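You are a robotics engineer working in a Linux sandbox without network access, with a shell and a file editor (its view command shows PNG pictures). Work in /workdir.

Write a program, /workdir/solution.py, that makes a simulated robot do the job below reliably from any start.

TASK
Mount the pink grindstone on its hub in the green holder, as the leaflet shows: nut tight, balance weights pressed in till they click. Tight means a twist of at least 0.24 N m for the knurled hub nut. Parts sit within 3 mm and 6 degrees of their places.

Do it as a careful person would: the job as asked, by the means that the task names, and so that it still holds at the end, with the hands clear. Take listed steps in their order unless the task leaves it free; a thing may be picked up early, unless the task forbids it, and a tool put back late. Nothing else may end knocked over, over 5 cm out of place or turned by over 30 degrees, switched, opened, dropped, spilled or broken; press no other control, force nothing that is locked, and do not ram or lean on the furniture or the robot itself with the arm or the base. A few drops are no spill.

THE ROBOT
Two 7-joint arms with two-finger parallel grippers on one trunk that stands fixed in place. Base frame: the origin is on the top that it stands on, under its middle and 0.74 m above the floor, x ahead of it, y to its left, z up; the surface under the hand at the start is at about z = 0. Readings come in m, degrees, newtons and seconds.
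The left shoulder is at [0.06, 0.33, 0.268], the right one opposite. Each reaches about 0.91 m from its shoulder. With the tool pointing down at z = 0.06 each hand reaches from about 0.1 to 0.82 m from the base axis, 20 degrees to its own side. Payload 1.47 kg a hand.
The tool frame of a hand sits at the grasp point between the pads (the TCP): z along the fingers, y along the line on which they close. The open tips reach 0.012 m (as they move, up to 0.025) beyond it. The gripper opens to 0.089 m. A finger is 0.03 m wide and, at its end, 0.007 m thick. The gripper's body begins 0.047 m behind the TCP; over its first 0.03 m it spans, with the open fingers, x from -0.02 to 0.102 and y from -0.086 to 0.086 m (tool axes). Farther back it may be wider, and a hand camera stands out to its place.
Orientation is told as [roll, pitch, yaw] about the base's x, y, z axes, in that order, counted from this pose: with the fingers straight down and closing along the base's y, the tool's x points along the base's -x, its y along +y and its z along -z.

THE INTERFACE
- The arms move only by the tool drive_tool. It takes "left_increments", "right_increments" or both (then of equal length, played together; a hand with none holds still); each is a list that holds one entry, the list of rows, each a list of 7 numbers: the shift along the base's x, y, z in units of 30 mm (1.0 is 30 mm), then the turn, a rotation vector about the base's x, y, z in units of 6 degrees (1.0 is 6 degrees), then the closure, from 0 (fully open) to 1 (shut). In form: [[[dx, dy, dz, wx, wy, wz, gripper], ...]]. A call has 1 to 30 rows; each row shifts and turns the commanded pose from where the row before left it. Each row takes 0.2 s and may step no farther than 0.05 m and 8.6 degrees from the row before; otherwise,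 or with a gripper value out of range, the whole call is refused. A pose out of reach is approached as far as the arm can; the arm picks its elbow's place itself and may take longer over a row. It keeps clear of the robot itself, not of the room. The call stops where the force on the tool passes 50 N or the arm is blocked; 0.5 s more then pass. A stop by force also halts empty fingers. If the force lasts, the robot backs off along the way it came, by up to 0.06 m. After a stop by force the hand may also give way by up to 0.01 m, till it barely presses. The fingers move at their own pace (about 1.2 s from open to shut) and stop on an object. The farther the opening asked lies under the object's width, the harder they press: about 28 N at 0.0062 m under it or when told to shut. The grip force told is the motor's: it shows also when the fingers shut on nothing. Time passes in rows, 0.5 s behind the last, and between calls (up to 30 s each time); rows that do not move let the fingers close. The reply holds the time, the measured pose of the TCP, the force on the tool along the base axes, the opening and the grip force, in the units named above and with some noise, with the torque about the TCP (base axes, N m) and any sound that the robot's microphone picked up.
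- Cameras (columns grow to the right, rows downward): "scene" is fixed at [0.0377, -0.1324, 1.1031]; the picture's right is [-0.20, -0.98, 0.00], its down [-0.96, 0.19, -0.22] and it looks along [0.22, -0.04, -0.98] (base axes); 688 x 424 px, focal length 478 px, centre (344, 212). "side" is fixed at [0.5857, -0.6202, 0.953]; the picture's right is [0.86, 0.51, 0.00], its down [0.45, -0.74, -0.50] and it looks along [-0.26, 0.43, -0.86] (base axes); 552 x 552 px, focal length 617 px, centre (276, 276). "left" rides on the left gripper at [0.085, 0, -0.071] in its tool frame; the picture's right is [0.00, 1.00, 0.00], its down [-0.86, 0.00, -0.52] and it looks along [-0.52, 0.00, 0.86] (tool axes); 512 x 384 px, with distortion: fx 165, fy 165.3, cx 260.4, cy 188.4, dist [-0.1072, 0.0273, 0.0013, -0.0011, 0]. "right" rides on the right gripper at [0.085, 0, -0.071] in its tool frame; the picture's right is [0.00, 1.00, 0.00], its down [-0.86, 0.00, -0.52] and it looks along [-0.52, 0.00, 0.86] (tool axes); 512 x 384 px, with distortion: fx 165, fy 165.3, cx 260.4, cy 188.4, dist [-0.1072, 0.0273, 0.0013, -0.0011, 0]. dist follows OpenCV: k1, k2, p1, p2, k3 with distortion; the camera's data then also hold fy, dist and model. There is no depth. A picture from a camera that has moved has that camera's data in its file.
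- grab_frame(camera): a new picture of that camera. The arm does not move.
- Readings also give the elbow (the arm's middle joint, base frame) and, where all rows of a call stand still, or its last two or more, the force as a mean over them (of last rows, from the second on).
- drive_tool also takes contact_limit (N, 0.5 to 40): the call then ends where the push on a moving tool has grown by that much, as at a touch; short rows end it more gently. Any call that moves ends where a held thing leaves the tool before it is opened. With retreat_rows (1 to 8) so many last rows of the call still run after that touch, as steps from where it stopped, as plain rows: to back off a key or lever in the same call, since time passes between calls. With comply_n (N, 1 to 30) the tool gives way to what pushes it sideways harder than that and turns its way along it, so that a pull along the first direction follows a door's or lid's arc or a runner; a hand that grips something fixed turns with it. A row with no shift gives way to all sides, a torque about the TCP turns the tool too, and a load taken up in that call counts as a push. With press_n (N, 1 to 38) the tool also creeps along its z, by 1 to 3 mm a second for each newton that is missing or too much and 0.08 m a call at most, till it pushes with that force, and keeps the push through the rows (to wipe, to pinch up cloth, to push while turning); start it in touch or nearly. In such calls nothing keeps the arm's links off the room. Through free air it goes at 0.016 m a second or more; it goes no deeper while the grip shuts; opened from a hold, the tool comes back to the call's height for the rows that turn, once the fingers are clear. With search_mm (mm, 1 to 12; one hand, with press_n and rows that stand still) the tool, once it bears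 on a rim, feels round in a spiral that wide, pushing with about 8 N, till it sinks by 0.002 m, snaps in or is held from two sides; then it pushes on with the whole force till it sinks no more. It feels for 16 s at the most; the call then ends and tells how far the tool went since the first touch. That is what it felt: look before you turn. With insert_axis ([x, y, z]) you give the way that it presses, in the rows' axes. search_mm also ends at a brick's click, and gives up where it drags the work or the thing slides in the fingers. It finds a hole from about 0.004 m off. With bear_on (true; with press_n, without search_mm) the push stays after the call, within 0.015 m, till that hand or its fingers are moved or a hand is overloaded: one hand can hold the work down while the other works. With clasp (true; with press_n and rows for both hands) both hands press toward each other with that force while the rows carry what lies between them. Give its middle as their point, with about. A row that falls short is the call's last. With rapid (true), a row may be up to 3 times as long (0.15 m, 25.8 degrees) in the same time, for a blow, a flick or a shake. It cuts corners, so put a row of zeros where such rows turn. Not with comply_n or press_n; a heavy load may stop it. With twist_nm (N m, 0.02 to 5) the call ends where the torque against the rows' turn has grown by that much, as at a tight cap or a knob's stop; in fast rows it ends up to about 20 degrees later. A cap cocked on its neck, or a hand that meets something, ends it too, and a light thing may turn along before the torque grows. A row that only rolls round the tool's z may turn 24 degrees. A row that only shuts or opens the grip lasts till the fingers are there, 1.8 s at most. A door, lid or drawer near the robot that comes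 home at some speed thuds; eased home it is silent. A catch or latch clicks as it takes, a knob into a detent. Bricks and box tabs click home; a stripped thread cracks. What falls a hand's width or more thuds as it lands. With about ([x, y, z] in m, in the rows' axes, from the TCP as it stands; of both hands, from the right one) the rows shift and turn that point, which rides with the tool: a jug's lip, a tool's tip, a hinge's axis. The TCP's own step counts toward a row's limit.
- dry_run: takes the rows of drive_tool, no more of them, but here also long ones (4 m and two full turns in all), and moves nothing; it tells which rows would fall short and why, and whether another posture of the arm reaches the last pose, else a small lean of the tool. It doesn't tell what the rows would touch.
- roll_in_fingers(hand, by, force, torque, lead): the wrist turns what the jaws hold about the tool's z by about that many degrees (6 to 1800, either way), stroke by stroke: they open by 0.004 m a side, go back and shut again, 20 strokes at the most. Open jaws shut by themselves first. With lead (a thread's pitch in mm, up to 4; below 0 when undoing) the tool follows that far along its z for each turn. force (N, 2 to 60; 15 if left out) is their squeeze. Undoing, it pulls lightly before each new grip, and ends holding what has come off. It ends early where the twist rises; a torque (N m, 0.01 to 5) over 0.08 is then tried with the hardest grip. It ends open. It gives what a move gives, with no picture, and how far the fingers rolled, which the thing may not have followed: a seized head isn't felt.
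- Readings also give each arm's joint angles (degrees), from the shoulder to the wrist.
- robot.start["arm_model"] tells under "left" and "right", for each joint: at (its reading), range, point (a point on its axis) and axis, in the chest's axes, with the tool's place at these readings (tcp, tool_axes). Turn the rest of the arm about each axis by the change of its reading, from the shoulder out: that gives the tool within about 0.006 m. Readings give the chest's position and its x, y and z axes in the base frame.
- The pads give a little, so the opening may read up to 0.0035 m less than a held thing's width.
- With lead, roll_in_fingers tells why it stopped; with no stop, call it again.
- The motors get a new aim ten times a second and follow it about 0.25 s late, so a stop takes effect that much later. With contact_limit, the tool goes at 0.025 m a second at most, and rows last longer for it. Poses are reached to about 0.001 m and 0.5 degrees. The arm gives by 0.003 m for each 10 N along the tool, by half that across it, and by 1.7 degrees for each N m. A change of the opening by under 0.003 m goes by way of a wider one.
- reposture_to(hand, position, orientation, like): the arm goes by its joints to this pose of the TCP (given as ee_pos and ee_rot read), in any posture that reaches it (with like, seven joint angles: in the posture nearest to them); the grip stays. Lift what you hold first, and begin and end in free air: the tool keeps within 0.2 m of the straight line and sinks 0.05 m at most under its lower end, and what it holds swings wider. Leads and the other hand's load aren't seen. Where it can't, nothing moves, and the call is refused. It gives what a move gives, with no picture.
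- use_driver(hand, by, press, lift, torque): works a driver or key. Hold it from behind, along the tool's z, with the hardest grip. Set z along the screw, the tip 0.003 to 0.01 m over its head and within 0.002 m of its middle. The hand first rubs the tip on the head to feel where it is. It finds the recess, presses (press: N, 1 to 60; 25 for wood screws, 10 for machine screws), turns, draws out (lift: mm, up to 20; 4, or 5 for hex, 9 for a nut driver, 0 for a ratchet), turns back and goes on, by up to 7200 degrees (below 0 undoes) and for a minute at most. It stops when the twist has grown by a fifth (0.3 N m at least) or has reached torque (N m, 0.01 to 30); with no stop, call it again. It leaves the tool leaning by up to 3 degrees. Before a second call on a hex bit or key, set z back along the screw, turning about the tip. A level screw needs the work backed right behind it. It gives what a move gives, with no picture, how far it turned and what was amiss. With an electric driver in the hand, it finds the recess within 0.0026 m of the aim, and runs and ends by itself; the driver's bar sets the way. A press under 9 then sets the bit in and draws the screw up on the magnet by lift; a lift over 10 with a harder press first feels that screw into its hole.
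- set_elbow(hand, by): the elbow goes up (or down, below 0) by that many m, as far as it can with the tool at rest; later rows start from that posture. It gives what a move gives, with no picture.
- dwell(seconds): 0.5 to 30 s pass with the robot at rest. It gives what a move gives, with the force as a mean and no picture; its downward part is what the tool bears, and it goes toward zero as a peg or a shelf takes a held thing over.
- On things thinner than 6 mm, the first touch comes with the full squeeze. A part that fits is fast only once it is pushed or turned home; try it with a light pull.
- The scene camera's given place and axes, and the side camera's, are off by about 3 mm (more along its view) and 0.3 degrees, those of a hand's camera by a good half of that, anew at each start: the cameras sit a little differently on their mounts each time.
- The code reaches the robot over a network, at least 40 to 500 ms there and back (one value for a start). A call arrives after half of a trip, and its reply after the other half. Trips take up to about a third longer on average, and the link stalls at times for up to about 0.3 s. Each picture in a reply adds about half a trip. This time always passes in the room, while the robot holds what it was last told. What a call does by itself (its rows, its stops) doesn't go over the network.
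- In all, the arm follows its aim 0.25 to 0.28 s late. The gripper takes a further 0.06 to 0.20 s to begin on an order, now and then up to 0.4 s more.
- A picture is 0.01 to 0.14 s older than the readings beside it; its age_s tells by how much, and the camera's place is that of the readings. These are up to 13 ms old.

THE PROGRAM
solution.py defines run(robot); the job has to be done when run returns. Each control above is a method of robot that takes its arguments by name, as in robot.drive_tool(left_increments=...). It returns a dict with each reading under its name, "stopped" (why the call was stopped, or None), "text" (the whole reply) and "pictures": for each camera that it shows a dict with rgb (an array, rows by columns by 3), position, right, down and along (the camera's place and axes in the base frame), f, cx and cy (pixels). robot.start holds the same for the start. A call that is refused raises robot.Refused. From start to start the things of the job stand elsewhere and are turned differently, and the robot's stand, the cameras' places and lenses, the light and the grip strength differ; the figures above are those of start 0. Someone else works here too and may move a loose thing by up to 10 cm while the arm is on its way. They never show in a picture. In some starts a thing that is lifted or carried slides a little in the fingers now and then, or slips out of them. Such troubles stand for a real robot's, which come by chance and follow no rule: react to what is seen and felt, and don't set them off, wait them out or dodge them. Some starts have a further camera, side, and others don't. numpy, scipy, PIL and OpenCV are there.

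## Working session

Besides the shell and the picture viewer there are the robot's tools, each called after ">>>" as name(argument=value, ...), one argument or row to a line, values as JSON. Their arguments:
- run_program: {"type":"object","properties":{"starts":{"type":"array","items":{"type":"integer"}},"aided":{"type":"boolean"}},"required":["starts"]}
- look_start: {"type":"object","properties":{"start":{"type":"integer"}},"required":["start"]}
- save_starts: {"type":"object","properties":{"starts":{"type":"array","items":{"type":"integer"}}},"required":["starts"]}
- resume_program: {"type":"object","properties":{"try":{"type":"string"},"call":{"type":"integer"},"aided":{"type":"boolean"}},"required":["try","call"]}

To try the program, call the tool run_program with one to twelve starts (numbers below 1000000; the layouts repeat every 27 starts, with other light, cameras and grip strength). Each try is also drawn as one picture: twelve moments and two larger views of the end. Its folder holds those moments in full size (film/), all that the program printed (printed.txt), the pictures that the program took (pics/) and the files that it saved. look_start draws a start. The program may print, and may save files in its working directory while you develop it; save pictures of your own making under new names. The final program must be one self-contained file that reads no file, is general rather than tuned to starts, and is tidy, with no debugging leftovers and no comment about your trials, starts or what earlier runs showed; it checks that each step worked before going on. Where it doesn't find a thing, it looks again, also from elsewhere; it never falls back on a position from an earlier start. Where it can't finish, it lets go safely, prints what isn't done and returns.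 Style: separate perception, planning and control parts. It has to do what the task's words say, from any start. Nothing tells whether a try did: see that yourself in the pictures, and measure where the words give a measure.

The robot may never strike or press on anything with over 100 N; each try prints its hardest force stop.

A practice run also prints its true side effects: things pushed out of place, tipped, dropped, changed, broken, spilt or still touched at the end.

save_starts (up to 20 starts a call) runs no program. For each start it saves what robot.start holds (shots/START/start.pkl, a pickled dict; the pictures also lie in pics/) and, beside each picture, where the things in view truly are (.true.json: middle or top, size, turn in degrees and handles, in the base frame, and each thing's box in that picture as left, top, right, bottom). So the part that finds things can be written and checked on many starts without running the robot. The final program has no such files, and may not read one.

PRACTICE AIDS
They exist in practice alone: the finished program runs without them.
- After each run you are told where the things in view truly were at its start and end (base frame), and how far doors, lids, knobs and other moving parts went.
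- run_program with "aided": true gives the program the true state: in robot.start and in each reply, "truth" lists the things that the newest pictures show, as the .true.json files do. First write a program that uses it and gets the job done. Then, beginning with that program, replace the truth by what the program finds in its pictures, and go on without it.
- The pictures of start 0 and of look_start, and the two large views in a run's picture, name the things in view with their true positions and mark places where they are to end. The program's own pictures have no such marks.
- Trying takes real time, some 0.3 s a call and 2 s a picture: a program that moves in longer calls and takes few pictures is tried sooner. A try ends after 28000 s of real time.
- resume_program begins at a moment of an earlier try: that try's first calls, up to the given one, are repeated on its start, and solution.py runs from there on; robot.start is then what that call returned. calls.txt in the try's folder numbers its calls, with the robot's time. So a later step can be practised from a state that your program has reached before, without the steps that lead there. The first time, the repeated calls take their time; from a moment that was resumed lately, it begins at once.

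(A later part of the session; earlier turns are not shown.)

```bash
cd /workdir; cat src/p5_planning.py
```

```text
# ======================================================================================
# Planning: grips, postures and ways that keep clear of everything else
# ======================================================================================

YAWS = np.arange(0.0, 360.0, 15.0)
PITCHES = (0, 15, -15, 30, -30, 45, -45)
CARRY_HEIGHT = STUD_TOP + 0.022
CRADLE_HEIGHT = STUD_TOP + 0.038
JAW_ROOM = 0.014
LIFT_OFF = 0.008
MOST_MOVED = 0.14
NUDGE_RISE, NUDGE_WAY = 0.07, 0.055
CRADLE_PITCH = 33.0
# How high the fingertips may meet the stone (see Cradle), each with a cost.
CRADLE_TOUCHES = ((-0.009, 0.0), (-0.005, 1.0), (0.007, 4.5))
FIXTURE_SIZES = {"crate": (0.103, 0.15, 0.103, 0.014), "block": (0.0625, 0.017, 0.011, 0.003),
                 "board": (0.08, 0.03, 0.006, 0.003)}


def part_spheres(part):
    """Points all over a part."""
    points = []
    for radius, bottom, top in part.shape.sections:
        for circle in spaced(0, radius, 0.012)[1:]:
            around = heading(spaced(0, 360, np.degrees((0.004 if circle == radius else 0.012) / circle))[1:])
            points += [around * circle + height * UP
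                       for height in (spaced(bottom, top, 0.016) if circle == radius else [top])]
    return spheres(np.vstack(points) @ part.frame.T + part.foot, 0.0)


def stand_spheres(part):
    """The rest or the peg that a part lies on."""
    around = 0.026 * heading(YAWS) if part.kind == "stone" else 0.008 * heading(YAWS[::3])
    return spheres(part.foot + np.vstack([around - 0.008 * UP, 0.3 * around]), 0.008)


def slab_spheres(place, half_x, half_y, top, radius):
    step = max(0.008, 2 * radius)
    return spheres(place.to_base(lattice(spaced(-half_x, half_x, step), spaced(-half_y, half_y, step),
                                         spaced(0, top, 0.05)[1:])), radius)


@dataclass
class Bench:
    """All that is known of the bench; `phantoms` look like parts, but could be neither taken up nor moved."""
    holder: Place
    leaflet: Place
    posts: list
    parts: list = field(default_factory=list)
    fixtures: dict = field(default_factory=dict)
    stands: list = field(default_factory=list)
    phantoms: list = field(default_factory=list)
    surveyed: bool = False

    def loose(self, kind=None):
        return [part for part in self.parts if not part.mounted and kind in (None, part.kind)]

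    def stack(self, kind=None):
        return [part for part in self.parts if part.mounted and kind in (None, part.kind)]

    def unmounted(self, kind):
        return COUNTS[kind] - len(self.stack(kind))

    def misses(self, kind):
        return len(self.loose(kind)) < self.unmounted(kind)

    def beneath(self, part):
        """The mounted parts that a loose part lies on."""
        if level_gap(part.foot, self.holder.origin) < 0.012:
            return self.stack()
        return self.stack("stone") if part.lying and part.ground > STONE_SEAT else []

    def note(self, found):
        """Takes in newly seen loose parts; one too many of a kind counts only if it can be a known one, moved."""
        def gap(first, second):
            return level_gap(first.middle, second.middle) if first.kind == second.kind else np.inf

        unseen = [part for part in self.loose() if all(gap(part, new) > 0.012 for new in found)]
        found = sorted(found, key=lambda new: min((gap(part, new) for part in self.loose()), default=1.0) > 0.012)
        self.parts = self.stack() + unseen
        for new in found:
            if not self.misses(new.kind):
                moved = min(unseen, key=partial(gap, new), default=None)
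                if moved is None or gap(moved, new) > MOST_MOVED:
                    continue
                unseen.remove(moved)
                self.parts.remove(moved)
            self.parts.append(new)
            if abs(new.foot[2] - STAND_HEIGHTS.get(new.kind, np.inf)) < 0.002:
                stand = stand_spheres(new)
                self.stands = [old for old in self.stands if level_gap(old[0], stand[0]) > 0.005] + [stand]

    def bounds(self):
        corners = self.holder.to_base(lattice(BENCH_DEPTH, BENCH_WIDTH, [0.0]))
        return corners.min(axis=0), corners.max(axis=0)

    def open_at(self, points):
        """Where neither the leaflet, nor the robot, nor the crate takes up the bench."""
        local = self.leaflet.to_local(points)
        free = self.covers(points, 0.02) & ((local[..., 0] < 0) | (np.abs(local[..., 1]) > LEAFLET_WIDTH / 2 + 0.01))
        for post in self.posts:
            free &= level_gap(points, post) > 0.078
        if crate := self.fixtures.get("crate"):
            free &= np.any(np.abs(crate.to_local(points)[..., :2]) > np.add(FIXTURE_SIZES["crate"][:2], 0.04), axis=-1)
        return free

    def levels(self, kind, points):
        """The heights at which a loose part may rest, each with where that is."""
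        aside = level_gap(points, self.holder.origin)
        nearest = COLLAR_HALF if kind == "blotter" else PLATE_HALF
        yield 0.0, np.abs(self.holder.to_local(points)[..., :2]).max(axis=-1) > nearest
        if kind in STAND_HEIGHTS:
            yield STAND_HEIGHTS[kind], aside > PLATE_HALF
        if self.stack("stone"):
            yield UPPER_BLOTTER_SEAT, (aside > SHAPES["flange"].radius + 0.004) & (aside < SHAPES["stone"].radius)

    def covers(self, points, margin):
        local = self.holder.to_local(points)
        return ((local[..., 0] > BENCH_DEPTH[0] + margin) & (local[..., 0] < BENCH_DEPTH[1] - margin)
                & (local[..., 1] > BENCH_WIDTH[0] + margin) & (local[..., 1] < BENCH_WIDTH[1] - margin))

    def wall_room(self, points):
        """Distance from the walls behind and to the right, and from the things on the next bench."""
        local = self.holder.to_local(points)
        return np.min([BENCH_DEPTH[1] - local[..., 0], local[..., 1] - BENCH_WIDTH[0],
                       BENCH_WIDTH[1] + 0.3 - local[..., 1]], axis=0)

    def obstacles(self, without=()):
        sheet = lattice(spaced(-LEAFLET_WIDTH / 2, LEAFLET_WIDTH / 2, 0.02), spaced(0, LEAFLET_LENGTH, 0.02))
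        collar = slab_spheres(self.holder, COLLAR_HALF, COLLAR_HALF, COLLAR_TOP, 0.0)
        rows = [MAST, spheres(self.leaflet.to_base(leaflet_points(*sheet.T)), 0.014),
                slab_spheres(self.holder, PLATE_HALF, PLATE_HALF, PLATE_TOP, 0.0),
                collar[level_gap(collar[:, :3], self.holder.origin) > 0.021],
                spheres(self.holder.to_base(lattice([-0.044, 0.044], [-0.044, 0.044], [PLATE_TOP])), 0.007)]
        rows += [slab_spheres(place, *FIXTURE_SIZES[name]) for name, place in self.fixtures.items()]
        if not self.surveyed:
            blanket = lattice(spaced(*BENCH_DEPTH, 0.04), spaced(*BENCH_WIDTH, 0.04), [0.055])
            rows.append(spheres(self.holder.to_base(blanket + np.outer(blanket[:, 0] > 0.2, 0.045 * UP)), 0.02))
        return np.vstack(rows + self.stands + [part_spheres(part) for part in self.parts if part not in without])


@dataclass
class Stance:
    """A pose of a hand in free air, with the arm's posture there."""
    hand: str
    position: np.ndarray
    rotation: np.ndarray
    joints: np.ndarray
    cost: float = 0.0


@dataclass
class Cradle:
    """How both hands hold the stone, which is too wide for one: the open fingers slope in towards it.

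    `touch` is the height of the fingertips' corners over the stone's underside. Below zero the stone
    lies on the fingers; above zero, for where there is no room beneath, they clasp its side.
    On the way to the holder the whole hold turns by `swing`.
    """
    opening: float
    touch: float
    bearings: dict
    swing: float = 0.0

    @property
    def half_angle(self):
        return np.degrees(np.arcsin(self.opening / SHAPES["stone"].grip_width))

    @property
    def underlap(self):
        return max(-self.touch, 0) * np.tan(np.radians(CRADLE_PITCH))

    @property
    def free_gap(self):
        return self.underlap + 0.005

    def pose(self, hand, foot, gap):
        """A hand's pose at `gap` from a stone."""
        bearing = self.bearings[hand]
        rotation = tool_rotation(CRADLE_PITCH, bearing)
        reach = SHAPES["stone"].radius * np.cos(np.radians(self.half_angle)) - self.underlap + gap
        corner = [FINGER_HALF, 0.0, tip_depth(self.opening)]
        return foot + reach * heading(bearing) + self.touch * UP - rotation @ corner, rotation


def carried(foot, height=CARRY_HEIGHT):
    """The point over a place at the height at which parts are carried."""
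    return foot * [1, 1, 0] + height * UP


def backing(rotations, rise):
    """The way back along the fingers that raises the hand by so much."""
    return rotations[..., 2] * rise / np.minimum(rotations[..., 2:, 2], -0.4)


def pitch_of(held):
    """The tool's pitch at which a held part is upright."""
    return np.degrees(np.arctan2(held.axis[0], -held.axis[2]))


def held_part(kind, pitch, across, height):
    """A part in the tool's axes: its axis meets the fingers' ends at `across`, at `height` over its foot."""
    axis, width = tool_rotation(pitch, 0.0).T @ UP, SHAPES[kind].grip_width
    return Part(kind, np.array([across, 0.0, tip_depth(width)]) - height * axis, axis, span=width)


def grips(part):
    """Ways to hold a part such that it can be mounted from there, each with a cost."""
    if part.kind == "weight":
        # Near the fingers' side, and leaning away from it: the nut stands right beside the hole.
        for lean, side in itertools.product((45, 35) if part.lying else (0, 15, 28, 40), (1, -1)):
            across = FINGER_HALF - 0.005 / np.cos(np.radians(lean))
            sink = (FINGER_HALF + across) * np.sin(np.radians(lean))
            height = 0.0125 if part.lying else max(0.0105, 0.002 + sink)
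            yield held_part("weight", side * lean, side * across, height), 0 if part.lying else (lean / 22) ** 2
        return
    if part.kind == "nut" and part.lying:
        yield from ((held_part("nut", pitch, 0.0, 0.004), 0) for pitch in (45, -45, 35, -35))
        return
    fallen_card = part.kind == "blotter" and part.fallen
    if fallen_card and part.lean < 8:
        # The pads ride over card that lies flat; the fingers' bare corners, which stand farther apart, catch its edge.
        for pitch, cost in ((55, 0.0), (45, 0.3), (35, 3.0), (-35, 3.0)):
            held = held_part("blotter", pitch, -np.sign(pitch) * FINGER_HALF, -0.0008)
            ahead = tool_rotation(pitch, 0.0).T @ [-0.0022 * np.sign(pitch), 0.0, 0.0]
            yield replace(held, foot=held.foot + ahead, span=held.span - 0.0015), cost
        return
    lowest = {"hub": 0.029, "flange": 0.0025, "nut": 0.005, "blotter": -min(0.004, part.foot[2] - 0.0003)}[part.kind]
    holds = [(pitch, -0.009 * np.clip(pitch / 30, -1, 1), (pitch / 25) ** 2) for pitch in PITCHES]
    holds += [(side * pitch, -side * 0.0105, 1.5) for pitch in (0, 15) for side in (1, -1) if fallen_card]
    for pitch, across, cost in holds:
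        height = lowest + (FINGER_HALF - abs(across)) * np.sin(np.radians(abs(pitch)))
        yield held_part(part.kind, pitch, across, height), cost


def end_grips(part):
    """Ways to hold a lying part from end to end, near a corner of the fingers."""
    inset, length = 0.53 * part.shape.radius, part.shape.height
    for side, end in itertools.product((1, -1), repeat=2):
        foot = np.array([side * (FINGER_HALF - inset), -end * length / 2, tip_depth(length) - inset])
        yield Part(part.kind, foot, np.array([0.0, end, 0.0]), span=length), 2.5


def section_grips(part, section, lean):
    """Ways to hold a toppled part across one of its sections, such that it can be set down with the given lean."""
    shape, across = part.shape, spaced(-0.0105, 0.0105, 0.0015)[:, None]
    radius, bottom, top = section
    middle, tip = (bottom + top) / 2, tip_depth(2 * radius)
    # The fingers' corners stay over the bench in both poses, and over a wider section beneath.
    floors = [(rest, shape.rest_height(rest) + middle * np.cos(np.radians(rest))) for rest in (part.lean, lean)]
    leans, rooms = np.transpose(floors + [(0.0, middle - bottom - 0.002)] * (radius < shape.radius))
    for slant, side in itertools.product(PITCHES, (1, -1)):
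        pitch = side * ((part.lean + lean) / 2 + slant)
        tilts = np.radians(pitch - side * leans)
        camera_heights = rooms + CAMERA_IN_TOOL[0] * np.sin(tilts) + (tip - CAMERA_IN_TOOL[2]) * np.cos(tilts)
        if np.cos(tilts).min() < 0.3 or camera_heights[:2].min() < 0.03:
            continue
        sinks = FINGER_HALF * np.abs(np.sin(tilts)) + across * np.sin(tilts)
        depths = np.minimum(((rooms - 0.0015 - sinks) / np.cos(tilts)).min(axis=1), 0.008)
        best, axis = np.argmax(depths - 0.1 * np.abs(across[:, 0])), tool_rotation(pitch, 0.0).T @ UP
        if depths[best] > -0.2 * (top - bottom):
            foot = np.array([across[best, 0], 0.0, tip - depths[best]]) - middle * axis
            yield Part(part.kind, foot, axis, span=2 * radius), (slant / 25) ** 2 - 400 * min(depths[best], 0)


def bench_grips(part, lean):
    """Ways to hold a toppled part, only to set it down elsewhere with the given lean."""
    if lean == round(part.lean) == 90:
        yield from end_grips(part)
    for section in sorted({part.shape.sections[part.shape.gripped], max(part.shape.sections)}):
        yield from section_grips(part, section, lean)


def pick_rotations(part, held):
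    """Tool axes with which a part that lies as it does comes to be held in the given way."""
    if abs(held.axis[1]) > 0.7:
        return np.array([tool_rotation(pitch, azimuth(part.axis * held.axis[1]) - 90) for pitch in PITCHES])
    yaws = azimuth(part.axis) + np.array([0.0, 180.0] if part.lying else [0.0, 180.0, 15.0, 195.0, -15.0, 165.0])
    return part.frame @ tool_rotation(pitch_of(held), yaws if 10 < part.lean < 170 else YAWS)


def crowding(clearance, least=0.002):
    """The cost of passing close to something."""
    return np.where(clearance < least, np.inf, 3 * np.exp(-np.maximum(clearance - least, 0) / 0.005))


class Planner:
    def __init__(self, chains, bench):
        self.chains, self.bench = chains, bench
        self.columns = np.vstack([chain.column for chain in chains.values()])

    def supposing(self, gone, come=()):
        """A planner for the bench as it will be when some parts have gone from it and others have come."""
        parts = [part for part in self.bench.parts if part not in gone] + list(come)
        return Planner(self.chains, replace(self.bench, parts=parts))

    def obstacles(self, without=()):
        return np.vstack([self.bench.obstacles(without), self.columns])

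    def obstacles_round_stack(self):
        obstacles = self.obstacles([part for part in self.bench.parts
                                    if level_gap(part.middle, self.bench.holder.origin) < 0.03])
        return obstacles[level_gap(obstacles[:, :3], self.bench.holder.origin) > 0.045]

    def arm_spheres(self, hand, joints):
< truncated lines 308-362 >
...strain, high_strain) + crowding(room, least) + (np.abs(high - low).max(axis=1) / 50) ** 4
        return [Stance(hand, *entry) for entry in zip(positions + ways, rotations, high, costs) if entry[-1] < 8]

    def placings(self, hand, held, seats):
        """Stances above the seats (foot and tool yaw) from which a held part can be set down upright."""
        feet, yaws = (np.array(column) for column in zip(*seats))
        rotations, width = tool_rotation(pitch_of(held), yaws), held.span
        return self.stances(hand, feet - rotations @ held.foot, rotations, carried(feet) - feet,
                            hand_boxes(width, width + JAW_ROOM), self.obstacles_round_stack())

    def pickings(self, hand, part, held):
        """Stances from which a hand can go straight down to grip a part in the given way."""
        rotations, width = pick_rotations(part, held), held.span
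        obstacles = self.obstacles([part] + self.bench.beneath(part))
        among = partial(self.stances, hand, part.foot - rotations @ held.foot, rotations,
                        backing(rotations, max(CARRY_HEIGHT - part.foot[2], 0.05)), hand_boxes(width, width + JAW_ROOM))
        if (stances := among(obstacles, held)) or part.kind != "blotter":
            return stances
        # If need be, the fingertips come down on the board or the plate that a fallen blotter lies on.
        higher = obstacles[obstacles[:, 2] + obstacles[:, 3] > PLATE_TOP + 0.001]
        return [replace(stance, cost=stance.cost + 5) for stance in among(higher, held)]

    def settings(self, places, hand, held):
        """Stances from which a held part can be set down, for the first few of the places (with costs) that suit."""
        options = ([replace(stance, cost=stance.cost + cost) for stance in self.pickings(hand, place, held)]
                   for place, cost in places)
        return [stance for stances in itertools.islice(filter(None, options), 3) for stance in stances]

    def picking(self, part, ways, onward=None, spoilt=()):
        """The best stance above a part and which of the ways to grip it from there, or None.

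        `onward` gives for a hand and a grip the stances that the part may go to; `spoilt` are stances that failed.
        """
        best = None
        for (held, grip_cost), hand in itertools.product(sorted(ways, key=lambda way: way[1]), HANDS):
            if best is not None and best[0].cost <= grip_cost + 0.1:
                break
            stances = [replace(stance, cost=stance.cost + 4 * failures) for stance in self.pickings(hand, part, held)
                       if (failures := sum(alike(stance, bad) for bad in spoilt)) < 2]
            later = [stance.cost for stance in onward(hand, held)] if stances and onward else [0.0]
            if stances and later:
                stance = cheapest(stances)
                stance.cost += grip_cost + min(later)
                if best is None or stance.cost < best[0].cost:
                    best = stance, held
        return best

    def pressings(self, point, yaws, opening):
        """Stances over the stack from which the fingertips can go straight down to a point."""
        positions = np.tile(point + tip_depth(opening) * UP, (len(yaws), 1))
        return [stance for hand in HANDS for stance in self.stances(
            hand, positions, tool_rotation(0.0, yaws), carried(point) + 0.01 * UP - point,
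            hand_boxes(opening, opening + JAW_ROOM), self.obstacles_round_stack())]

    def nudgings(self, part):
        """A way on which a hemmed-in part gets more room, and stances from which a fingertip comes down to push it.

        The fingertip goes behind the part, or into a ring's bore; failing that, onto it.
        """
        shape, obstacles = part.shape, self.obstacles([part])
        tops = obstacles[:, 2] + obstacles[:, 3]
        hemming = obstacles[(tops > part.ground + 0.003) & (tops < 0.25)] * [1, 1, 0, 1]
        ways, higher = NUDGE_WAY * heading(YAWS[::2]), obstacles[tops > part.middle[2]]
        room = sum(sphere_gaps(spheres(part.middle * [1, 1, 0] + share * ways, 0.0), hemming) for share in (0.4, 1, 2))
        offsets = (0.0, 0.02) if shape.bore > 0.01 else (-FINGER_HALF - max(shape.radius, shape.height / 2), 0.0)
        rotations = np.vstack([turn(lean * heading(side)) @ tool_rotation(0.0, side + YAWS[::6]) for lean, side in
                               lattice([15, 38, 55], azimuth(ways[room.argmax()]) + spaced(20, 160, 35))])
        lowest_edges = -np.sign(rotations[:, 2].round(3)) * [FINGER_HALF, 0.007, tip_depth(0.0)]
        tips = np.einsum("nij,nj->ni", rotations, lowest_edges)
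        for offset, way in itertools.product(offsets, ways[np.argsort(-room)[:7]]):
            passed = np.vstack([higher, higher[level_gap(higher[:, :3], part.middle) < 0.12] - np.append(way, 0.0)])
            if stances := [replace(stance, cost=stance.cost + 8 * abs(stance.rotation[2, 1])) for hand in HANDS
                           for stance in self.stances(hand, part.middle + offset * unit(way) - tips, rotations,
                                                      backing(rotations, NUDGE_RISE), hand_boxes(0.0, 0.0), passed)]:
                return way, stances
        return None, []

    def later_effort(self, part, ways, onward=None):
        """The cost of taking up a part in one of the given ways once the stone is on the hub."""
        stone = Part("stone", self.bench.holder.origin + STONE_SEAT * UP, mounted=True)
        planner = self.supposing(self.bench.loose("stone") + self.bench.stack("stone"), [stone])
        plan = planner.picking(part, ways, onward)
        return plan[0].cost if plan else np.inf

    def handy_places(self, kind, lean, onward=None):
        """A part as it would rest with a lean at spots with room all round, and the cost of going on from each."""
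        spots = self.bench.holder.to_base(lattice(spaced(-0.16, 0.1, 0.02), spaced(-0.3, 0.4, 0.02), [0.0]))
        obstacles = self.obstacles()
        room = sphere_gaps(spheres(spots, 0.0), obstacles[obstacles[:, 2] < 0.25] * [1, 1, 0, 1])
        way = level_gap(spots, self.bench.holder.origin)
        merit = np.minimum(room, 0.09) - 0.1 * way - (way < 0.17)
        places = []
        for _ in range(7):
            spot = spots[merit.argmax()]
            merit[level_gap(spots, spot) < 0.07] -= 1
            places += resting_poses(kind, spot, lean, 45.0)
        courses = [([(held, cost + 2) for held, cost in grips(places[0])], onward and cache(onward))]
        if lean:
            next_lean = 90 if lean == 180 else 0
            courses.append((list(bench_grips(places[0], next_lean)),
                            cache(partial(self.settings, self.handy_places(kind, next_lean, onward)))))
        efforts = [min(self.later_effort(place, *course) for course in courses) for place in places]
        return [(places[index], efforts[index]) for index in np.argsort(efforts) if np.isfinite(efforts[index])]

    def swing(self, stance, centre, angle, opening):
        """The easier of the two turns by an angle about the vertical through a centre, or None."""
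        boxes, obstacles, costs = hand_boxes(opening, opening + JAW_ROOM), self.obstacles_round_stack(), {}
        for whole in (angle, -angle):
            joints, costs[whole] = stance.joints[None], 0.0
            for rotation in turn(np.outer(np.linspace(0, whole, 8), UP))[:, None]:
                pose = centre + rotation @ (stance.position - centre), rotation @ stance.rotation
                joints, strain = self.chains[stance.hand].solve(*pose, joints)
                room = self.clearance(stance.hand, *pose, joints, boxes, obstacles)
                costs[whole] = max(costs[whole], (strain + crowding(room))[0])
        best = min(costs, key=costs.get)
        return best if costs[best] < 6 else None

    def outlooks(self, hand, eyes, pitches, opening, yaws=YAWS):
        """Stances that put the hand's camera at one of the given places, the first ones for choice."""
        found = []
        for rank, eye in enumerate(eyes):
            rotations = np.vstack([tool_rotation(pitch, yaws) for pitch in pitches])
            stances = self.stances(hand, eye - rotations @ CAMERA_IN_TOOL, rotations, np.zeros(3),
                                   hand_boxes(opening, opening), self.obstacles(), least=0.012)
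            found += [replace(stance, cost=stance.cost + 0.5 * rank) for stance in stances]
            if found and cheapest(found).cost < 0.5 * (rank + 1):
                break
        return found

    def rests(self, hand):
        """Stances high up round the shoulder, with the arm drawn in more or less."""
        radii, bearings = lattice([0.27, 0.19], np.arange(-120.0, 121.0, 20.0)).T
        positions = self.chains[hand].shoulder + radii[:, None] * heading(bearings) + np.outer(0.31 - radii, UP)
        return self.stances(hand, positions, tool_rotation(0.0, bearings + 180), np.zeros(3),
                            hand_boxes(0.0, FULL_OPENING), self.obstacles(), least=0.03)

    def routes(self, start, goal, opening, held, others):
        """Lists of stances by which an arm gets to a goal with room to spare, the shortest first."""
        hand, chain = goal.hand, self.chains[goal.hand]
        obstacles, boxes = np.vstack([self.obstacles(), others]), hand_boxes(opening, opening)
        nodes, checked = [start, goal], {}

        def clear(first, second):
            if (first, second) not in checked:
                joints = sweep([nodes[first].joints, nodes[second].joints])
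                positions, rotations, _, _ = chain.forward(joints)
                room = self.clearance(hand, positions, rotations, joints, boxes, obstacles, held)
                checked[first, second] = room.min() >= min(0.015, room[0] - 0.003 if first == 0 else 1,
                                                           room[-1] - 0.003 if second == 1 else 1)
            return checked[first, second]

        if clear(0, 1):
            yield [goal]
        for end, rise in itertools.product((start, goal), (0.05, 0.12, 0.2)):
            joints, strain = chain.solve(end.position[None] + rise * UP, end.rotation[None], end.joints[None])
            if np.isfinite(strain[0]):
                nodes.append(Stance(hand, end.position + rise * UP, end.rotation, joints[0]))
        nodes += self.rests(hand)[::3]
        lengths = [[60 + np.abs(a.joints - b.joints) @ [1, 1, 1, 1, 0.5, 0.5, 0.3] for b in nodes] for a in nodes]
        ways = [(0, *vias, 1) for count in (1, 2, 3) for vias in itertools.permutations(range(2, len(nodes)), count)]
        for way in sorted(ways, key=lambda way: sum(lengths[a][b] for a, b in zip(way, way[1:]))):
            if all(clear(a, b) for a, b in zip(way, way[1:])):
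                yield [nodes[index] for index in way[1:]]

    def cradle_costs(self, cradle, foot, obstacles):
        """The cost of holding the stone at a place, for each pair of the cradle's bearings."""
        boxes, top = hand_boxes(cradle.opening, cradle.opening), carried(foot, CRADLE_HEIGHT)
        costs, links = [], []
        for hand in HANDS:
            joints, strain = self.postures(hand, *cradle.pose(hand, top, cradle.free_gap))
            room = np.inf
            for share, gap in ((1.0, cradle.free_gap), (0.4, cradle.free_gap), (0.0, cradle.free_gap), (0.0, 0.0)):
                positions, rotations = cradle.pose(hand, foot + share * (top - foot), gap)
                joints, more = self.chains[hand].solve(positions, rotations, joints)
                straight_wrist = np.clip((22 - joints[:, 5]) / 14, 0, None) ** 2
                strain = np.maximum(strain, more + straight_wrist)
                room = np.minimum(room, self.clearance(hand, positions, rotations, joints, boxes, obstacles))
            costs.append(strain + crowding(room))
            links.append(self.chains[hand].links(joints))
        between = np.array([[sphere_gaps(left, right).min() for right in links[1]] for left in links[0]])
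        return costs[0][:, None] + costs[1] + crowding(between / 4)

    def cradling(self, stone, spoilt=()):
        """The best way to take the stone to the holder between both hands, or None."""
        bearings = np.arange(0.0, 181.0, 5.0)
        seat = self.bench.holder.origin + (STONE_SEAT - 0.006) * UP
        best, best_cost = None, 17.0
        for (touch, extra), opening in itertools.product(CRADLE_TOUCHES, (0.085, 0.068, 0.052)):
            if best_cost < extra + 1.5:
                break
            cradle = Cradle(opening, touch, {"left": bearings, "right": bearings + 180})
            stance_angle = cradle.half_angle - np.abs(bearings[:, None] - bearings) / 2
            taking = (self.cradle_costs(cradle, stone.foot, self.obstacles([stone])) + extra
                      + np.where(stance_angle > 10, (np.maximum(32 - stance_angle, 0) / 12) ** 2, np.inf)
                      + np.abs(bearings[:, None] - bearings) / 20)
            for bad in spoilt:
                taking[np.abs(bearings - bad.bearings["left"]) < 12] += 4
            passing, setting = (
                np.pad(self.cradle_costs(cradle, foot, self.obstacles(self.bench.stack() + [stone])), len(bearings),
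                       constant_values=np.inf) for foot in (carried((stone.foot + seat) / 2, CRADLE_HEIGHT), seat))
            for steps in range(-14, 15):
                half, whole = (slice(len(bearings) + lag, 2 * len(bearings) + lag) for lag in (steps // 2, steps))
                costs = taking + 0.1 * passing[half, half] + setting[whole, whole] + abs(steps) / 7
                if costs.min() < best_cost:
                    left, right = bearings[list(np.unravel_index(costs.argmin(), costs.shape))]
                    best = Cradle(opening, touch, {"left": left, "right": right + 180}, 5.0 * steps)
                    best_cost = costs.min()
        return best

    def stance_at(self, hand, position, rotation):
        return Stance(hand, position, rotation, self.postures(hand, position[None], rotation[None])[0][0])


def sphere_gaps(first, second):
    """For each of the first spheres, the gap to the nearest of the second."""
    return (cdist(first[:, :3], second[:, :3]) - second[:, 3]).min(axis=1) - first[:, 3]


def sweep(postures):
    """Postures along straight ways of the joints from one to the next."""
    return np.vstack([np.linspace(a, b, 3 + int(np.abs((b - a) * [1, 1, 1, 1, 0.6, 0.6, 0.3]).max() / 4))
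                      for a, b in zip(postures, postures[1:])])


def cheapest(stances):
    return min(stances, key=lambda stance: stance.cost)


def by_cost(stances, joints):
    """The stances in order of cost, with the way there from the given postures of the arms."""
    return sorted(stances, key=lambda stance: stance.cost + np.abs(stance.joints - joints[stance.hand]).max() / 300)


def alike(first, second):
    return first.hand == second.hand and np.trace(first.rotation.T @ second.rotation) > 2.8
```

```bash
cd /workdir; cat src/p7_scout.py; sed -n 510,590p runs/046_start140/log.txt | cut -c1-220
```

```text
# ======================================================================================
# The job
# ======================================================================================

SURVEY_SIDES = {"left": (0.38, 0.2), "right": (-0.33, -0.17)}


def find_bench(rig):
    """The holder and the leaflet, with the views that showed them."""
    cameras = list(rig.robot.start["pictures"])
    views = [rig.view(camera, picture) for camera, picture in rig.robot.start["pictures"].items()]
    for _ in range(4):
        holder = find_holder(views)
        leaflet = holder and find_leaflet(views, holder)
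        if leaflet:
            holder.yaw = leaflet.yaw + wrap(holder.yaw - leaflet.yaw, 90)
            feet = [chain.shoulder - [plugs, 0, 0] for chain in rig.chains.values() for plugs in (0.0, 0.05)]
            return Bench(holder, leaflet, [np.zeros(3)] + feet), views
        for hand in HANDS:
            homeward = unit((rig.chains[hand].shoulder - rig.position(hand)) * [1, 1, 0])
            rig.shift(hand, 0.05 * homeward + 0.02 * UP, contact_limit=8)
        views += rig.look(*cameras)
    raise Trouble("no picture shows the holder and the leaflet")


class Scout:
    """Takes the cameras to where they show what is needed, and keeps the knowledge of the bench fresh."""

    def __init__(self, pilot):
        self.pilot, self.rig, self.planner, self.bench = pilot, pilot.rig, pilot.planner, pilot.planner.bench
        self.doubted = set()

    def look(self, *cameras):
        views = self.rig.look(*cameras)
        for view in views:
            view.screens = list(self.bench.parts)
        return views

    def look_from(self, eyes, hands=HANDS, pitches=(5, 20), yaws=YAWS):
        """A view from one of the given places, if a hand gets to any."""
        stance = self.pilot.reach_any([stance for hand in hands for stance in self.planner.outlooks(
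            hand, eyes, pitches, self.rig.opening(hand), yaws)])
        return self.look(stance.hand) if stance else []

    def look_over(self, hand, depth, side):
        """A view from high over a place in the holder's axes, or from nearer to the holder."""
        places = [[depth * (2 * share - 1), side * share, 0.27] for share in (1.0, 0.85, 0.7, 0.5)]
        return self.look_from(self.bench.holder.to_base(places), [hand])

    def survey(self, views):
        """Calibrates the hands' cameras on the holder and finds everything on the bench."""
        bench = self.bench
        for hand, sides in SURVEY_SIDES.items():
            for side in sides:
                views += self.look_over(hand, -0.04, side)
            views += self.circle_holder(hand)
        self.calibrate(views)
        bench.leaflet = find_leaflet(views, bench.holder) or bench.leaflet
        bench.fixtures = find_fixtures(bench, views)
        bench.note(find_loose_parts(bench, views, *bench.bounds()))
        if any(map(bench.misses, COUNTS)):
            self.search_bench()
        bench.surveyed = True

    def calibrate(self, views):
        """Fits the holder and the hands' cameras to the views, to which more are added while the fit is poor."""
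        holder, errors, support = calibrate(views, self.bench.holder)
        for swerve in (-30.0, 15.0):
            if support < 0.62:
                views += [view for hand in HANDS for view in self.circle_holder(hand, swerve)]
                holder, errors, support = calibrate(views, holder)
        if support < 0.5:
            raise Trouble("the holder's edges do not fit the pictures of the hands' cameras")
        self.bench.holder, self.rig.mount_errors = holder, errors
        for view in views:
            view.remount(errors.get(view.camera, np.zeros(6)))

    def circle_holder(self, hand, swerve=0.0):
        """Close views of the holder from four sides, in turn along the fingers and from straight above."""
        rotations, views = tool_rotation(0.0, YAWS), []
        wrists = np.copysign(1, self.rig.joints()[hand][6]) * np.array([135, 45, -45, -135]) + swerve
        for wrist, aside in zip(wrists, (0.06, 0.0, 0.06, 0.0)):
            stances = self.planner.stances(
                hand, self.bench.holder.origin + 0.105 * UP - aside * rotations[:, :, 0], rotations, np.zeros(3),
                hand_boxes(FULL_OPENING, FULL_OPENING), self.planner.obstacles(), least=0.012)
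            if self.pilot.reach_any([replace(stance, cost=abs(stance.joints[6] - wrist)) for stance in stances]):
                views += self.look(hand)
        return views

    def search_bench(self):
        views = [view for hand, sides in SURVEY_SIDES.items() for side in (1.1 * sides[0], 0.6 * sides[1])
                 for depth in (-0.14, 0.08) for view in self.look_over(hand, depth, side)]
        self.bench.leaflet = find_leaflet(views + self.look("scene"), self.bench.holder) or self.bench.leaflet
        self.bench.note(find_loose_parts(self.bench, views, *self.bench.bounds()))

    def search_near(self, point):
        """Looks afresh, from three sides, at the bench around a point."""
        point, inward, views = point * [1, 1, 0], self.bench.holder.origin - point * [1, 1, 0], []
        for offset in 0.085 * heading(self.bench.holder.yaw + np.array([70.0, 180.0, 290.0])):
            views += self.look_from([point + offset + share * inward + 0.24 * UP for share in (0.0, 0.25, 0.5)])
        self.bench.note(find_loose_parts(self.bench, views, point - 0.18, point + 0.18))

    def search_for(self, kind, points):
        """Searches round one point after another, till no part of a kind is missing."""
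        while points and self.bench.misses(kind):
            self.search_near(points[0])
            points = [point for point in points if level_gap(point, points[0]) > 0.13]

    def lose(self, part):
        """Forgets a part that is not where it was thought to be; looks there, and on the way on which it slipped."""
        if part in self.bench.parts:
            self.bench.parts.remove(part)
        trail, self.pilot.trail = self.pilot.trail, []
        self.search_for(part.kind, [part.middle] + trail)

    def loose(self, kind):
        """The loose parts of a kind; at least one."""
        bench = self.bench
        if not bench.loose(kind):
            self.search_bench()
        if not bench.loose(kind):
            spots = lattice([-0.22, 0.0, 0.22], spaced(-0.44, 0.48, 0.23), [0.0])
            self.search_for(kind, list(bench.holder.to_base(sorted(spots, key=np.linalg.norm))))
        if not bench.loose(kind):
            spots, bench.phantoms = [part.middle for part in bench.phantoms], []
            self.search_for(kind, spots)
        if not bench.loose(kind):
            raise Trouble(f"no loose {kind} is to be seen in a pose from which it can be mounted")
        return bench.loose(kind)

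    @staticmethod
    def confirm(part, views):
        """Makes a part's place more exact; false if the views show that it is not there."""
        seen, support = fit_resting(views, [part], 0.004)
        if support < 0.75 * LEAST_SUPPORT[part.kind]:
            return share_in_sight(views, part) < 0.4
        part.foot, part.axis = seen.foot, seen.axis
        return True

    def expect(self, part, views):
        """Makes sure that a part and its neighbours are where they are thought to be, or else looks for them."""
        if not self.confirm(part, views):
            self.lose(part)
            raise Setback(f"the {part.kind} is no longer where it was seen")
        strays = [stray for stray in self.strayed(views, part.middle) if stray.kind not in self.doubted]
        if strays:
            self.doubted.add(strays[0].kind)
            self.search_near(strays[0].middle)
            raise Setback(f"a {strays[0].kind} nearby did not show where it was seen")

    def strayed(self, views, point):
        """The loose parts near a point that the views should show plainly, but do not."""
        return [part for part in self.bench.loose()
                if level_gap(part.middle, point) < 0.2 and share_in_sight(views, part) == 1
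                and fit_resting(views, [part], 0.004)[1] < 0.6 * LEAST_SUPPORT[part.kind]]

    def circle_stack(self, count):
        """Close views of the stack from several sides, with the nearer hand."""
        hand = min(HANDS, key=lambda hand: np.linalg.norm(self.rig.position(hand) - self.bench.holder.origin))
        views, first = [], azimuth(self.rig.rotation(hand)[:, 0])
        for bearing in first + np.arange(count) * 120.0:
            eyes = [self.bench.holder.origin + 0.05 * heading(bearing + swerve) + 0.225 * UP for swerve in (0, 35, -35)]
            views += self.look_from(eyes, [hand], (0,), bearing + np.array([180.0, 150.0, 210.0]))
        if len(views) < 2:
            views += self.look(hand)
        return views
## FAKE fail
   MEM 373 cpu 55
    717.5 drive l  [ 367.2 -141.7  160.6] [0.1, 0.2, -106.8] F [0.0, 0.8, 0.6] Mz -0.02 w 0.012 17.4  
   cpu 37.5
   REFUSED reposture_to {'hand': 'left', 'position': [0.31189387986018735, 0.007758139778398551, 0.15482550413846413], 'orientation': [0.0, 49.99999999999999, 44.99999999999999], 'like': [30.632071267104923, 5.3029092386
    748.9 repos l  [ 367.2 -141.9  211.1] [0.1, 0.2, -106.8] F [0.1, -0.6, -0.4] Mz 0.0 w 0.012 17.8 dq0 
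   REFUSED reposture_to {'hand': 'left', 'position': [0.31189387986018735, 0.007758139778398551, 0.15482550413846413], 'orientation': [0.0, 49.99999999999999, 44.99999999999999], 'like': [30.632071267104923, 5.3029092386
>> feel_way [left [312.   8. 155.] yaw 45 pitch 50 c2.7]
    755.8 drive l contact_limit=10 [ 360.  -101.6  188.2] [-4.6, -8.3, -145.1] F [-0.3, 0.0, 0.1] Mz -0.06 w 0.012 17.4  
    762.5 drive l contact_limit=10 [348.4 -66.5 172. ] [6.6, -18.2, 174.0] F [-0.2, -0.8, -0.1] Mz -0.01 w 0.012 17.0  
    769.2 drive l contact_limit=10 [335.1 -38.6 161. ] [26.7, -11.1, 133.6] F [0.1, 1.1, -0.5] Mz 0.04 w 0.012 17.7  
    775.9 drive l contact_limit=10 [323.3 -15.3 155.6] [35.0, 14.0, 102.7] F [0.1, 0.9, -0.3] Mz -0.03 w 0.012 17.0  
    782.6 drive l contact_limit=10 [316.6   1.2 154.7] [20.0, 42.9, 69.1] F [-0.8, -0.1, -0.6] Mz 0.0 w 0.012 16.9  
    785.9 drive l contact_limit=10 [313.3   8.3 155.5] [0.0, 49.8, 44.9] F [-0.6, 0.8, 0.0] Mz -0.01 w 0.012 17.1  
<< feel_way True
    787.1 dwell l  [313.2   8.2 155.4] [0.0, 49.8, 44.9] F [0.0, 0.1, 0.0] Mz -0.02 w 0.012 17.4  
   view 73 left persist/mount_weight/set_down/check_grip
   FIT check_grip weight [298.3  -6.7 123.5] ax [31.  30.9] s0.68 ERR [-0.5 -0.5 -0.1] tilt 50 yaw 113.0
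   HELD weight moved [-0.  0.  0.] pitch 0.0 -> -0.0 before: ERR [-0.5 -0.5 -0.1] tilt 50 yaw 113.0
<< rise 0.1212
    795.4 drive l contact_limit=5 [215.9 -89.1  38.9] [0.0, 49.8, 44.9] F [-0.4, 0.6, -0.8] Mz -0.01 w 0.012 17.5  
<< rise 0.0047
    797.2 drive l contact_limit=3 [216.3 -88.9  33.8] [0.0, 49.8, 45.0] F [0.7, 0.6, 1.1] Mz -0.01 w 0.012 16.6  STOP stopped in row 5 (left hand): the force on the tool changed by as much as was asked; the commanded pos
>> release [left]
    798.8 drive l  [216.3 -88.9  33.8] [0.0, 49.8, 44.9] F [0.1, 0.3, 0.2] Mz 0.01 w 0.0201 0.1  
    800.7 drive l  [229.7 -76.8  49. ] [0.0, 49.8, 44.9] F [-0.2, -0.4, 0.4] Mz 0.01 w 0.0201 0.1  
    803.0 drive l  [228.5 -74.4 152.8] [0.0, 49.8, 45.0] F [-0.2, 0.2, 0.3] Mz 0.0 w 0.0201 0.1  
<< release weight [ 201.4 -103.8    1.9] ax [30.9 30.9]
    804.2 dwell l  [228.4 -74.6 152.7] [0.0, 49.8, 44.9] F [-0.7, -0.6, 0.2] Mz -0.01 w 0.0201 0.0  
   view 74 left persist/mount_weight/set_down
   SHARE weight 1.00
   FIT confirm weight [ 204.5 -100.7    2.3] ax [30.6 31.3] s0.78 ERR [-1.3 -1.4  3.7] tilt 90 yaw 135.0
## Setback: the weight did not go into its hole.
   MEM 373 cpu 93
    807.4 drive r  [ 239.2 -394.7  388.2] [0.0, 0.2, 160.0] F [-0.8, -0.7, 0.7] Mz -0.02 w 0.0255 0.0  
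    810.9 repos l  [238.7 265.6 388.2] [0.1, 0.1, 160.2] F [0.7, 0.2, -0.1] Mz 0.0 w 0.0201 0.1 dq0 
    813.2 repos r  [231.3 -72.7 157.1] [0.0, -14.9, -134.5] F [0.5, -0.1, 0.2] Mz 0.02 w 0.0255 0.2 dq2 
>> grasp [weight [ 204.5 -100.7    2.3] ax [30.6 31.3]; right [232. -73. 158.] yaw -134 pitch -15 c0.2; weight [ 2.2  0.  35.2] ax [32.9  0. ]]
    814.4 dwell r  [231.4 -73.  157.1] [0.0, -14.9, -134.4] F [-0.4, 0.3, 0.0] Mz 0.0 w 0.0255 0.0  
   view 75 right persist/mount_weight/fetch/take_up/grasp
   SHARE weight 1.00
   FIT confirm weight [209.8 -94.8   2.3] ax [30.8 31.1] s0.75 ERR [4.  4.5 3.7] tilt 90 yaw 135.0
    816.9 drive r  [220.7 -85.1  63.5] [-0.1, -14.7, -134.3] F [0.5, 0.3, 0.2] Mz -0.02 w 0.0255 0.1  
    818.1 dwell r  [220.8 -85.2  63.6] [-0.1, -14.7, -134.3] F [0.3, -0.5, -0.1] Mz -0.01 w 0.0255 0.0  
   view 76 right persist/mount_weight/fetch/take_up/grasp
   SHARE weight 1.00
   FIT confirm weight [207.  -98.    2.3] ax [31.1 30.8] s0.71 ERR [1.2 1.2 3.7] tilt 90 yaw 135.0
    820.8 drive r contact_limit=5 [210.9 -92.8  35.9] [-0.1, -14.7, -134.3] F [0.3, 1.0, 0.1] Mz 0.03 w 0.0255 0.0  
    822.1 drive r contact_limit=5 [211.7 -93.3  36.9] [-0.1, -14.7, -134.3] F [0.0, 0.4, -1.2] Mz -0.02 w 0.0255 0.0  
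    824.2 drive r  [212.7 -91.9  38.9] [0.1, -14.9, -134.4] F [-0.4, -0.3, 3.6] Mz 0.0 w 0.0 16.7  
    825.5 drive r  [211.9 -93.3  37.3] [0.1, -15.0, -134.4] F [0.2, 0.5, -0.3] Mz 0.02 w 0.0265 0.1  
    828.0 drive r  [232.1 -72.7 157.2] [0.0, -14.7, -134.4] F [-0.1, 0.0, 0.3] Mz -0.03 w 0.0265 0.0  
   SHARE weight 1.00
   FIT confirm weight [206.7 -97.8   2.3] ax [31.2 30.7] s0.71 ERR [1.  1.3 3.7] tilt 90 yaw 135.0
<< grasp False
    830.3 drive l  [238.8 265.4 388.2] [0.1, 0.0, 160.1] F [0.5, -0.1, -0.3] Mz -0.01 w 0.026 0.1  
    832.3 repos r  [ 250.3 -330.7  388.3] [0.0, 0.3, 179.7] F [0.4, -0.4, 0.9] Mz 0.0 w 0.0265 0.1 dq0 
    834.9 repos l  [233.5 -71.  157.5] [-0.1, 14.8, 44.5] F [-0.5, 0.4, -0.6] Mz 0.0 w 0.026 0.2 dq5 
>> grasp [weight [206.7 -97.8   2.3] ax [31.2 30.7]; left [234. -71. 158.] yaw 44 pitch 15 c0.4; weight [-2.2  0.  35.2] ax [-32.9   0. ]]
    836.1 dwell l  [234.4 -70.3 157.6] [0.0, 14.8, 44.4] F [0.0, 0.1, 0.1] Mz -0.04 w 0.026 0.1  
   view 77 left persist/mount_weight/fetch/take_up/grasp
   SHARE weight 1.00
   FIT confirm weight [202.6 -98.7   2.3] ax [30.3 31.5] s0.64 ERR [-1.3 -1.4  3.7] tilt 90 yaw 135.0
    838.7 drive l  [213.4 -89.8  63.2] [0.0, 14.8, 44.4] F [-0.1, 0.3, 0.2] Mz 0.0 w 0.026 0.0  
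    839.9 dwell l  [213.5 -89.7  63.3] [0.0, 14.8, 44.4] F [-0.3, 0.0, 0.5] Mz 0.01 w 0.026 0.1  
   view 78 left persist/mount_weight/fetch/take_up/grasp
   SHARE weight 1.00
   FIT confirm weight [202.8 -98.    2.3] ax [31.1 30.7] s0.67 ERR [-0.9 -0.8  3.7] tilt 90 yaw 135.0
    842.5 drive l contact_limit=5 [207.3 -94.7  35.9] [0.0, 14.8, 44.4] F [0.1, 0.1, 0.6] Mz 0.05 w 0.026 0.1  
    843.9 drive l contact_limit=5 [206.8 -92.6  36.2] [0.0, 14.8, 44.4] F [0.0, 0.5, 0.2] Mz 0.0 w 0.026 0.1  
    845.1 drive l contact_limit=5 [207.7 -93.2  35.8] [0.0, 14.8, 44.4] F [0.4, -0.1, -0.7] Mz 0.02 w 0.026 0.0  
    846.6 drive l  [208.2 -94.2  39. ] [-0.2, 14.8, 44.6] F [-0.1, 0.2, 4.7] Mz 0.01 w 0.0 3.3  
    852.4 drive l  [208.2 -94.1  38.9] [-0.2, 14.8, 44.6] F [0.3, -0.1, 3.8] Mz 0.02 w 0.0 3.2  
    854.1 drive l  [208.3 -94.1  39. ] [0.0, 14.7, 44.6] F [-0.3, -0.1, -0.9] Mz 0.01 w 0.0259 0.1  
    856.6 drive l  [231.8 -69.4 155.9] [0.0, 14.7, 44.7] F [0.1, 0.2, 0.2] Mz -0.02 w 0.0259 0.0  
   SHARE weight 1.00
   FIT confirm weight [202.8 -97.9   2.3] ax [31.4 30.5] s0.67 ERR [-0.9 -0.7  3.7] tilt 90 yaw 135.0
<< grasp False
    862.1 repos l  [230.3 -70.9 157.4] [0.0, -15.0, -135.8] F [0.9, -0.2, 0.0] Mz -0.02 w 0.0259 0.0 dq12 
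>> grasp [weight [202.8 -97.9   2.3] ax [31.4 30.5]; left [231. -71. 158.] yaw -136 pitch -15 c0.4; weight [ 2.2  0.  35.2] ax [32.9  0. ]]
    863.3 dwell l  [230.3 -70.9 157.4] [0.0, -15.0, -135.9] F [-0.6, -0.5, -0.1] Mz 0.0 w 0.0259 0.0  
```

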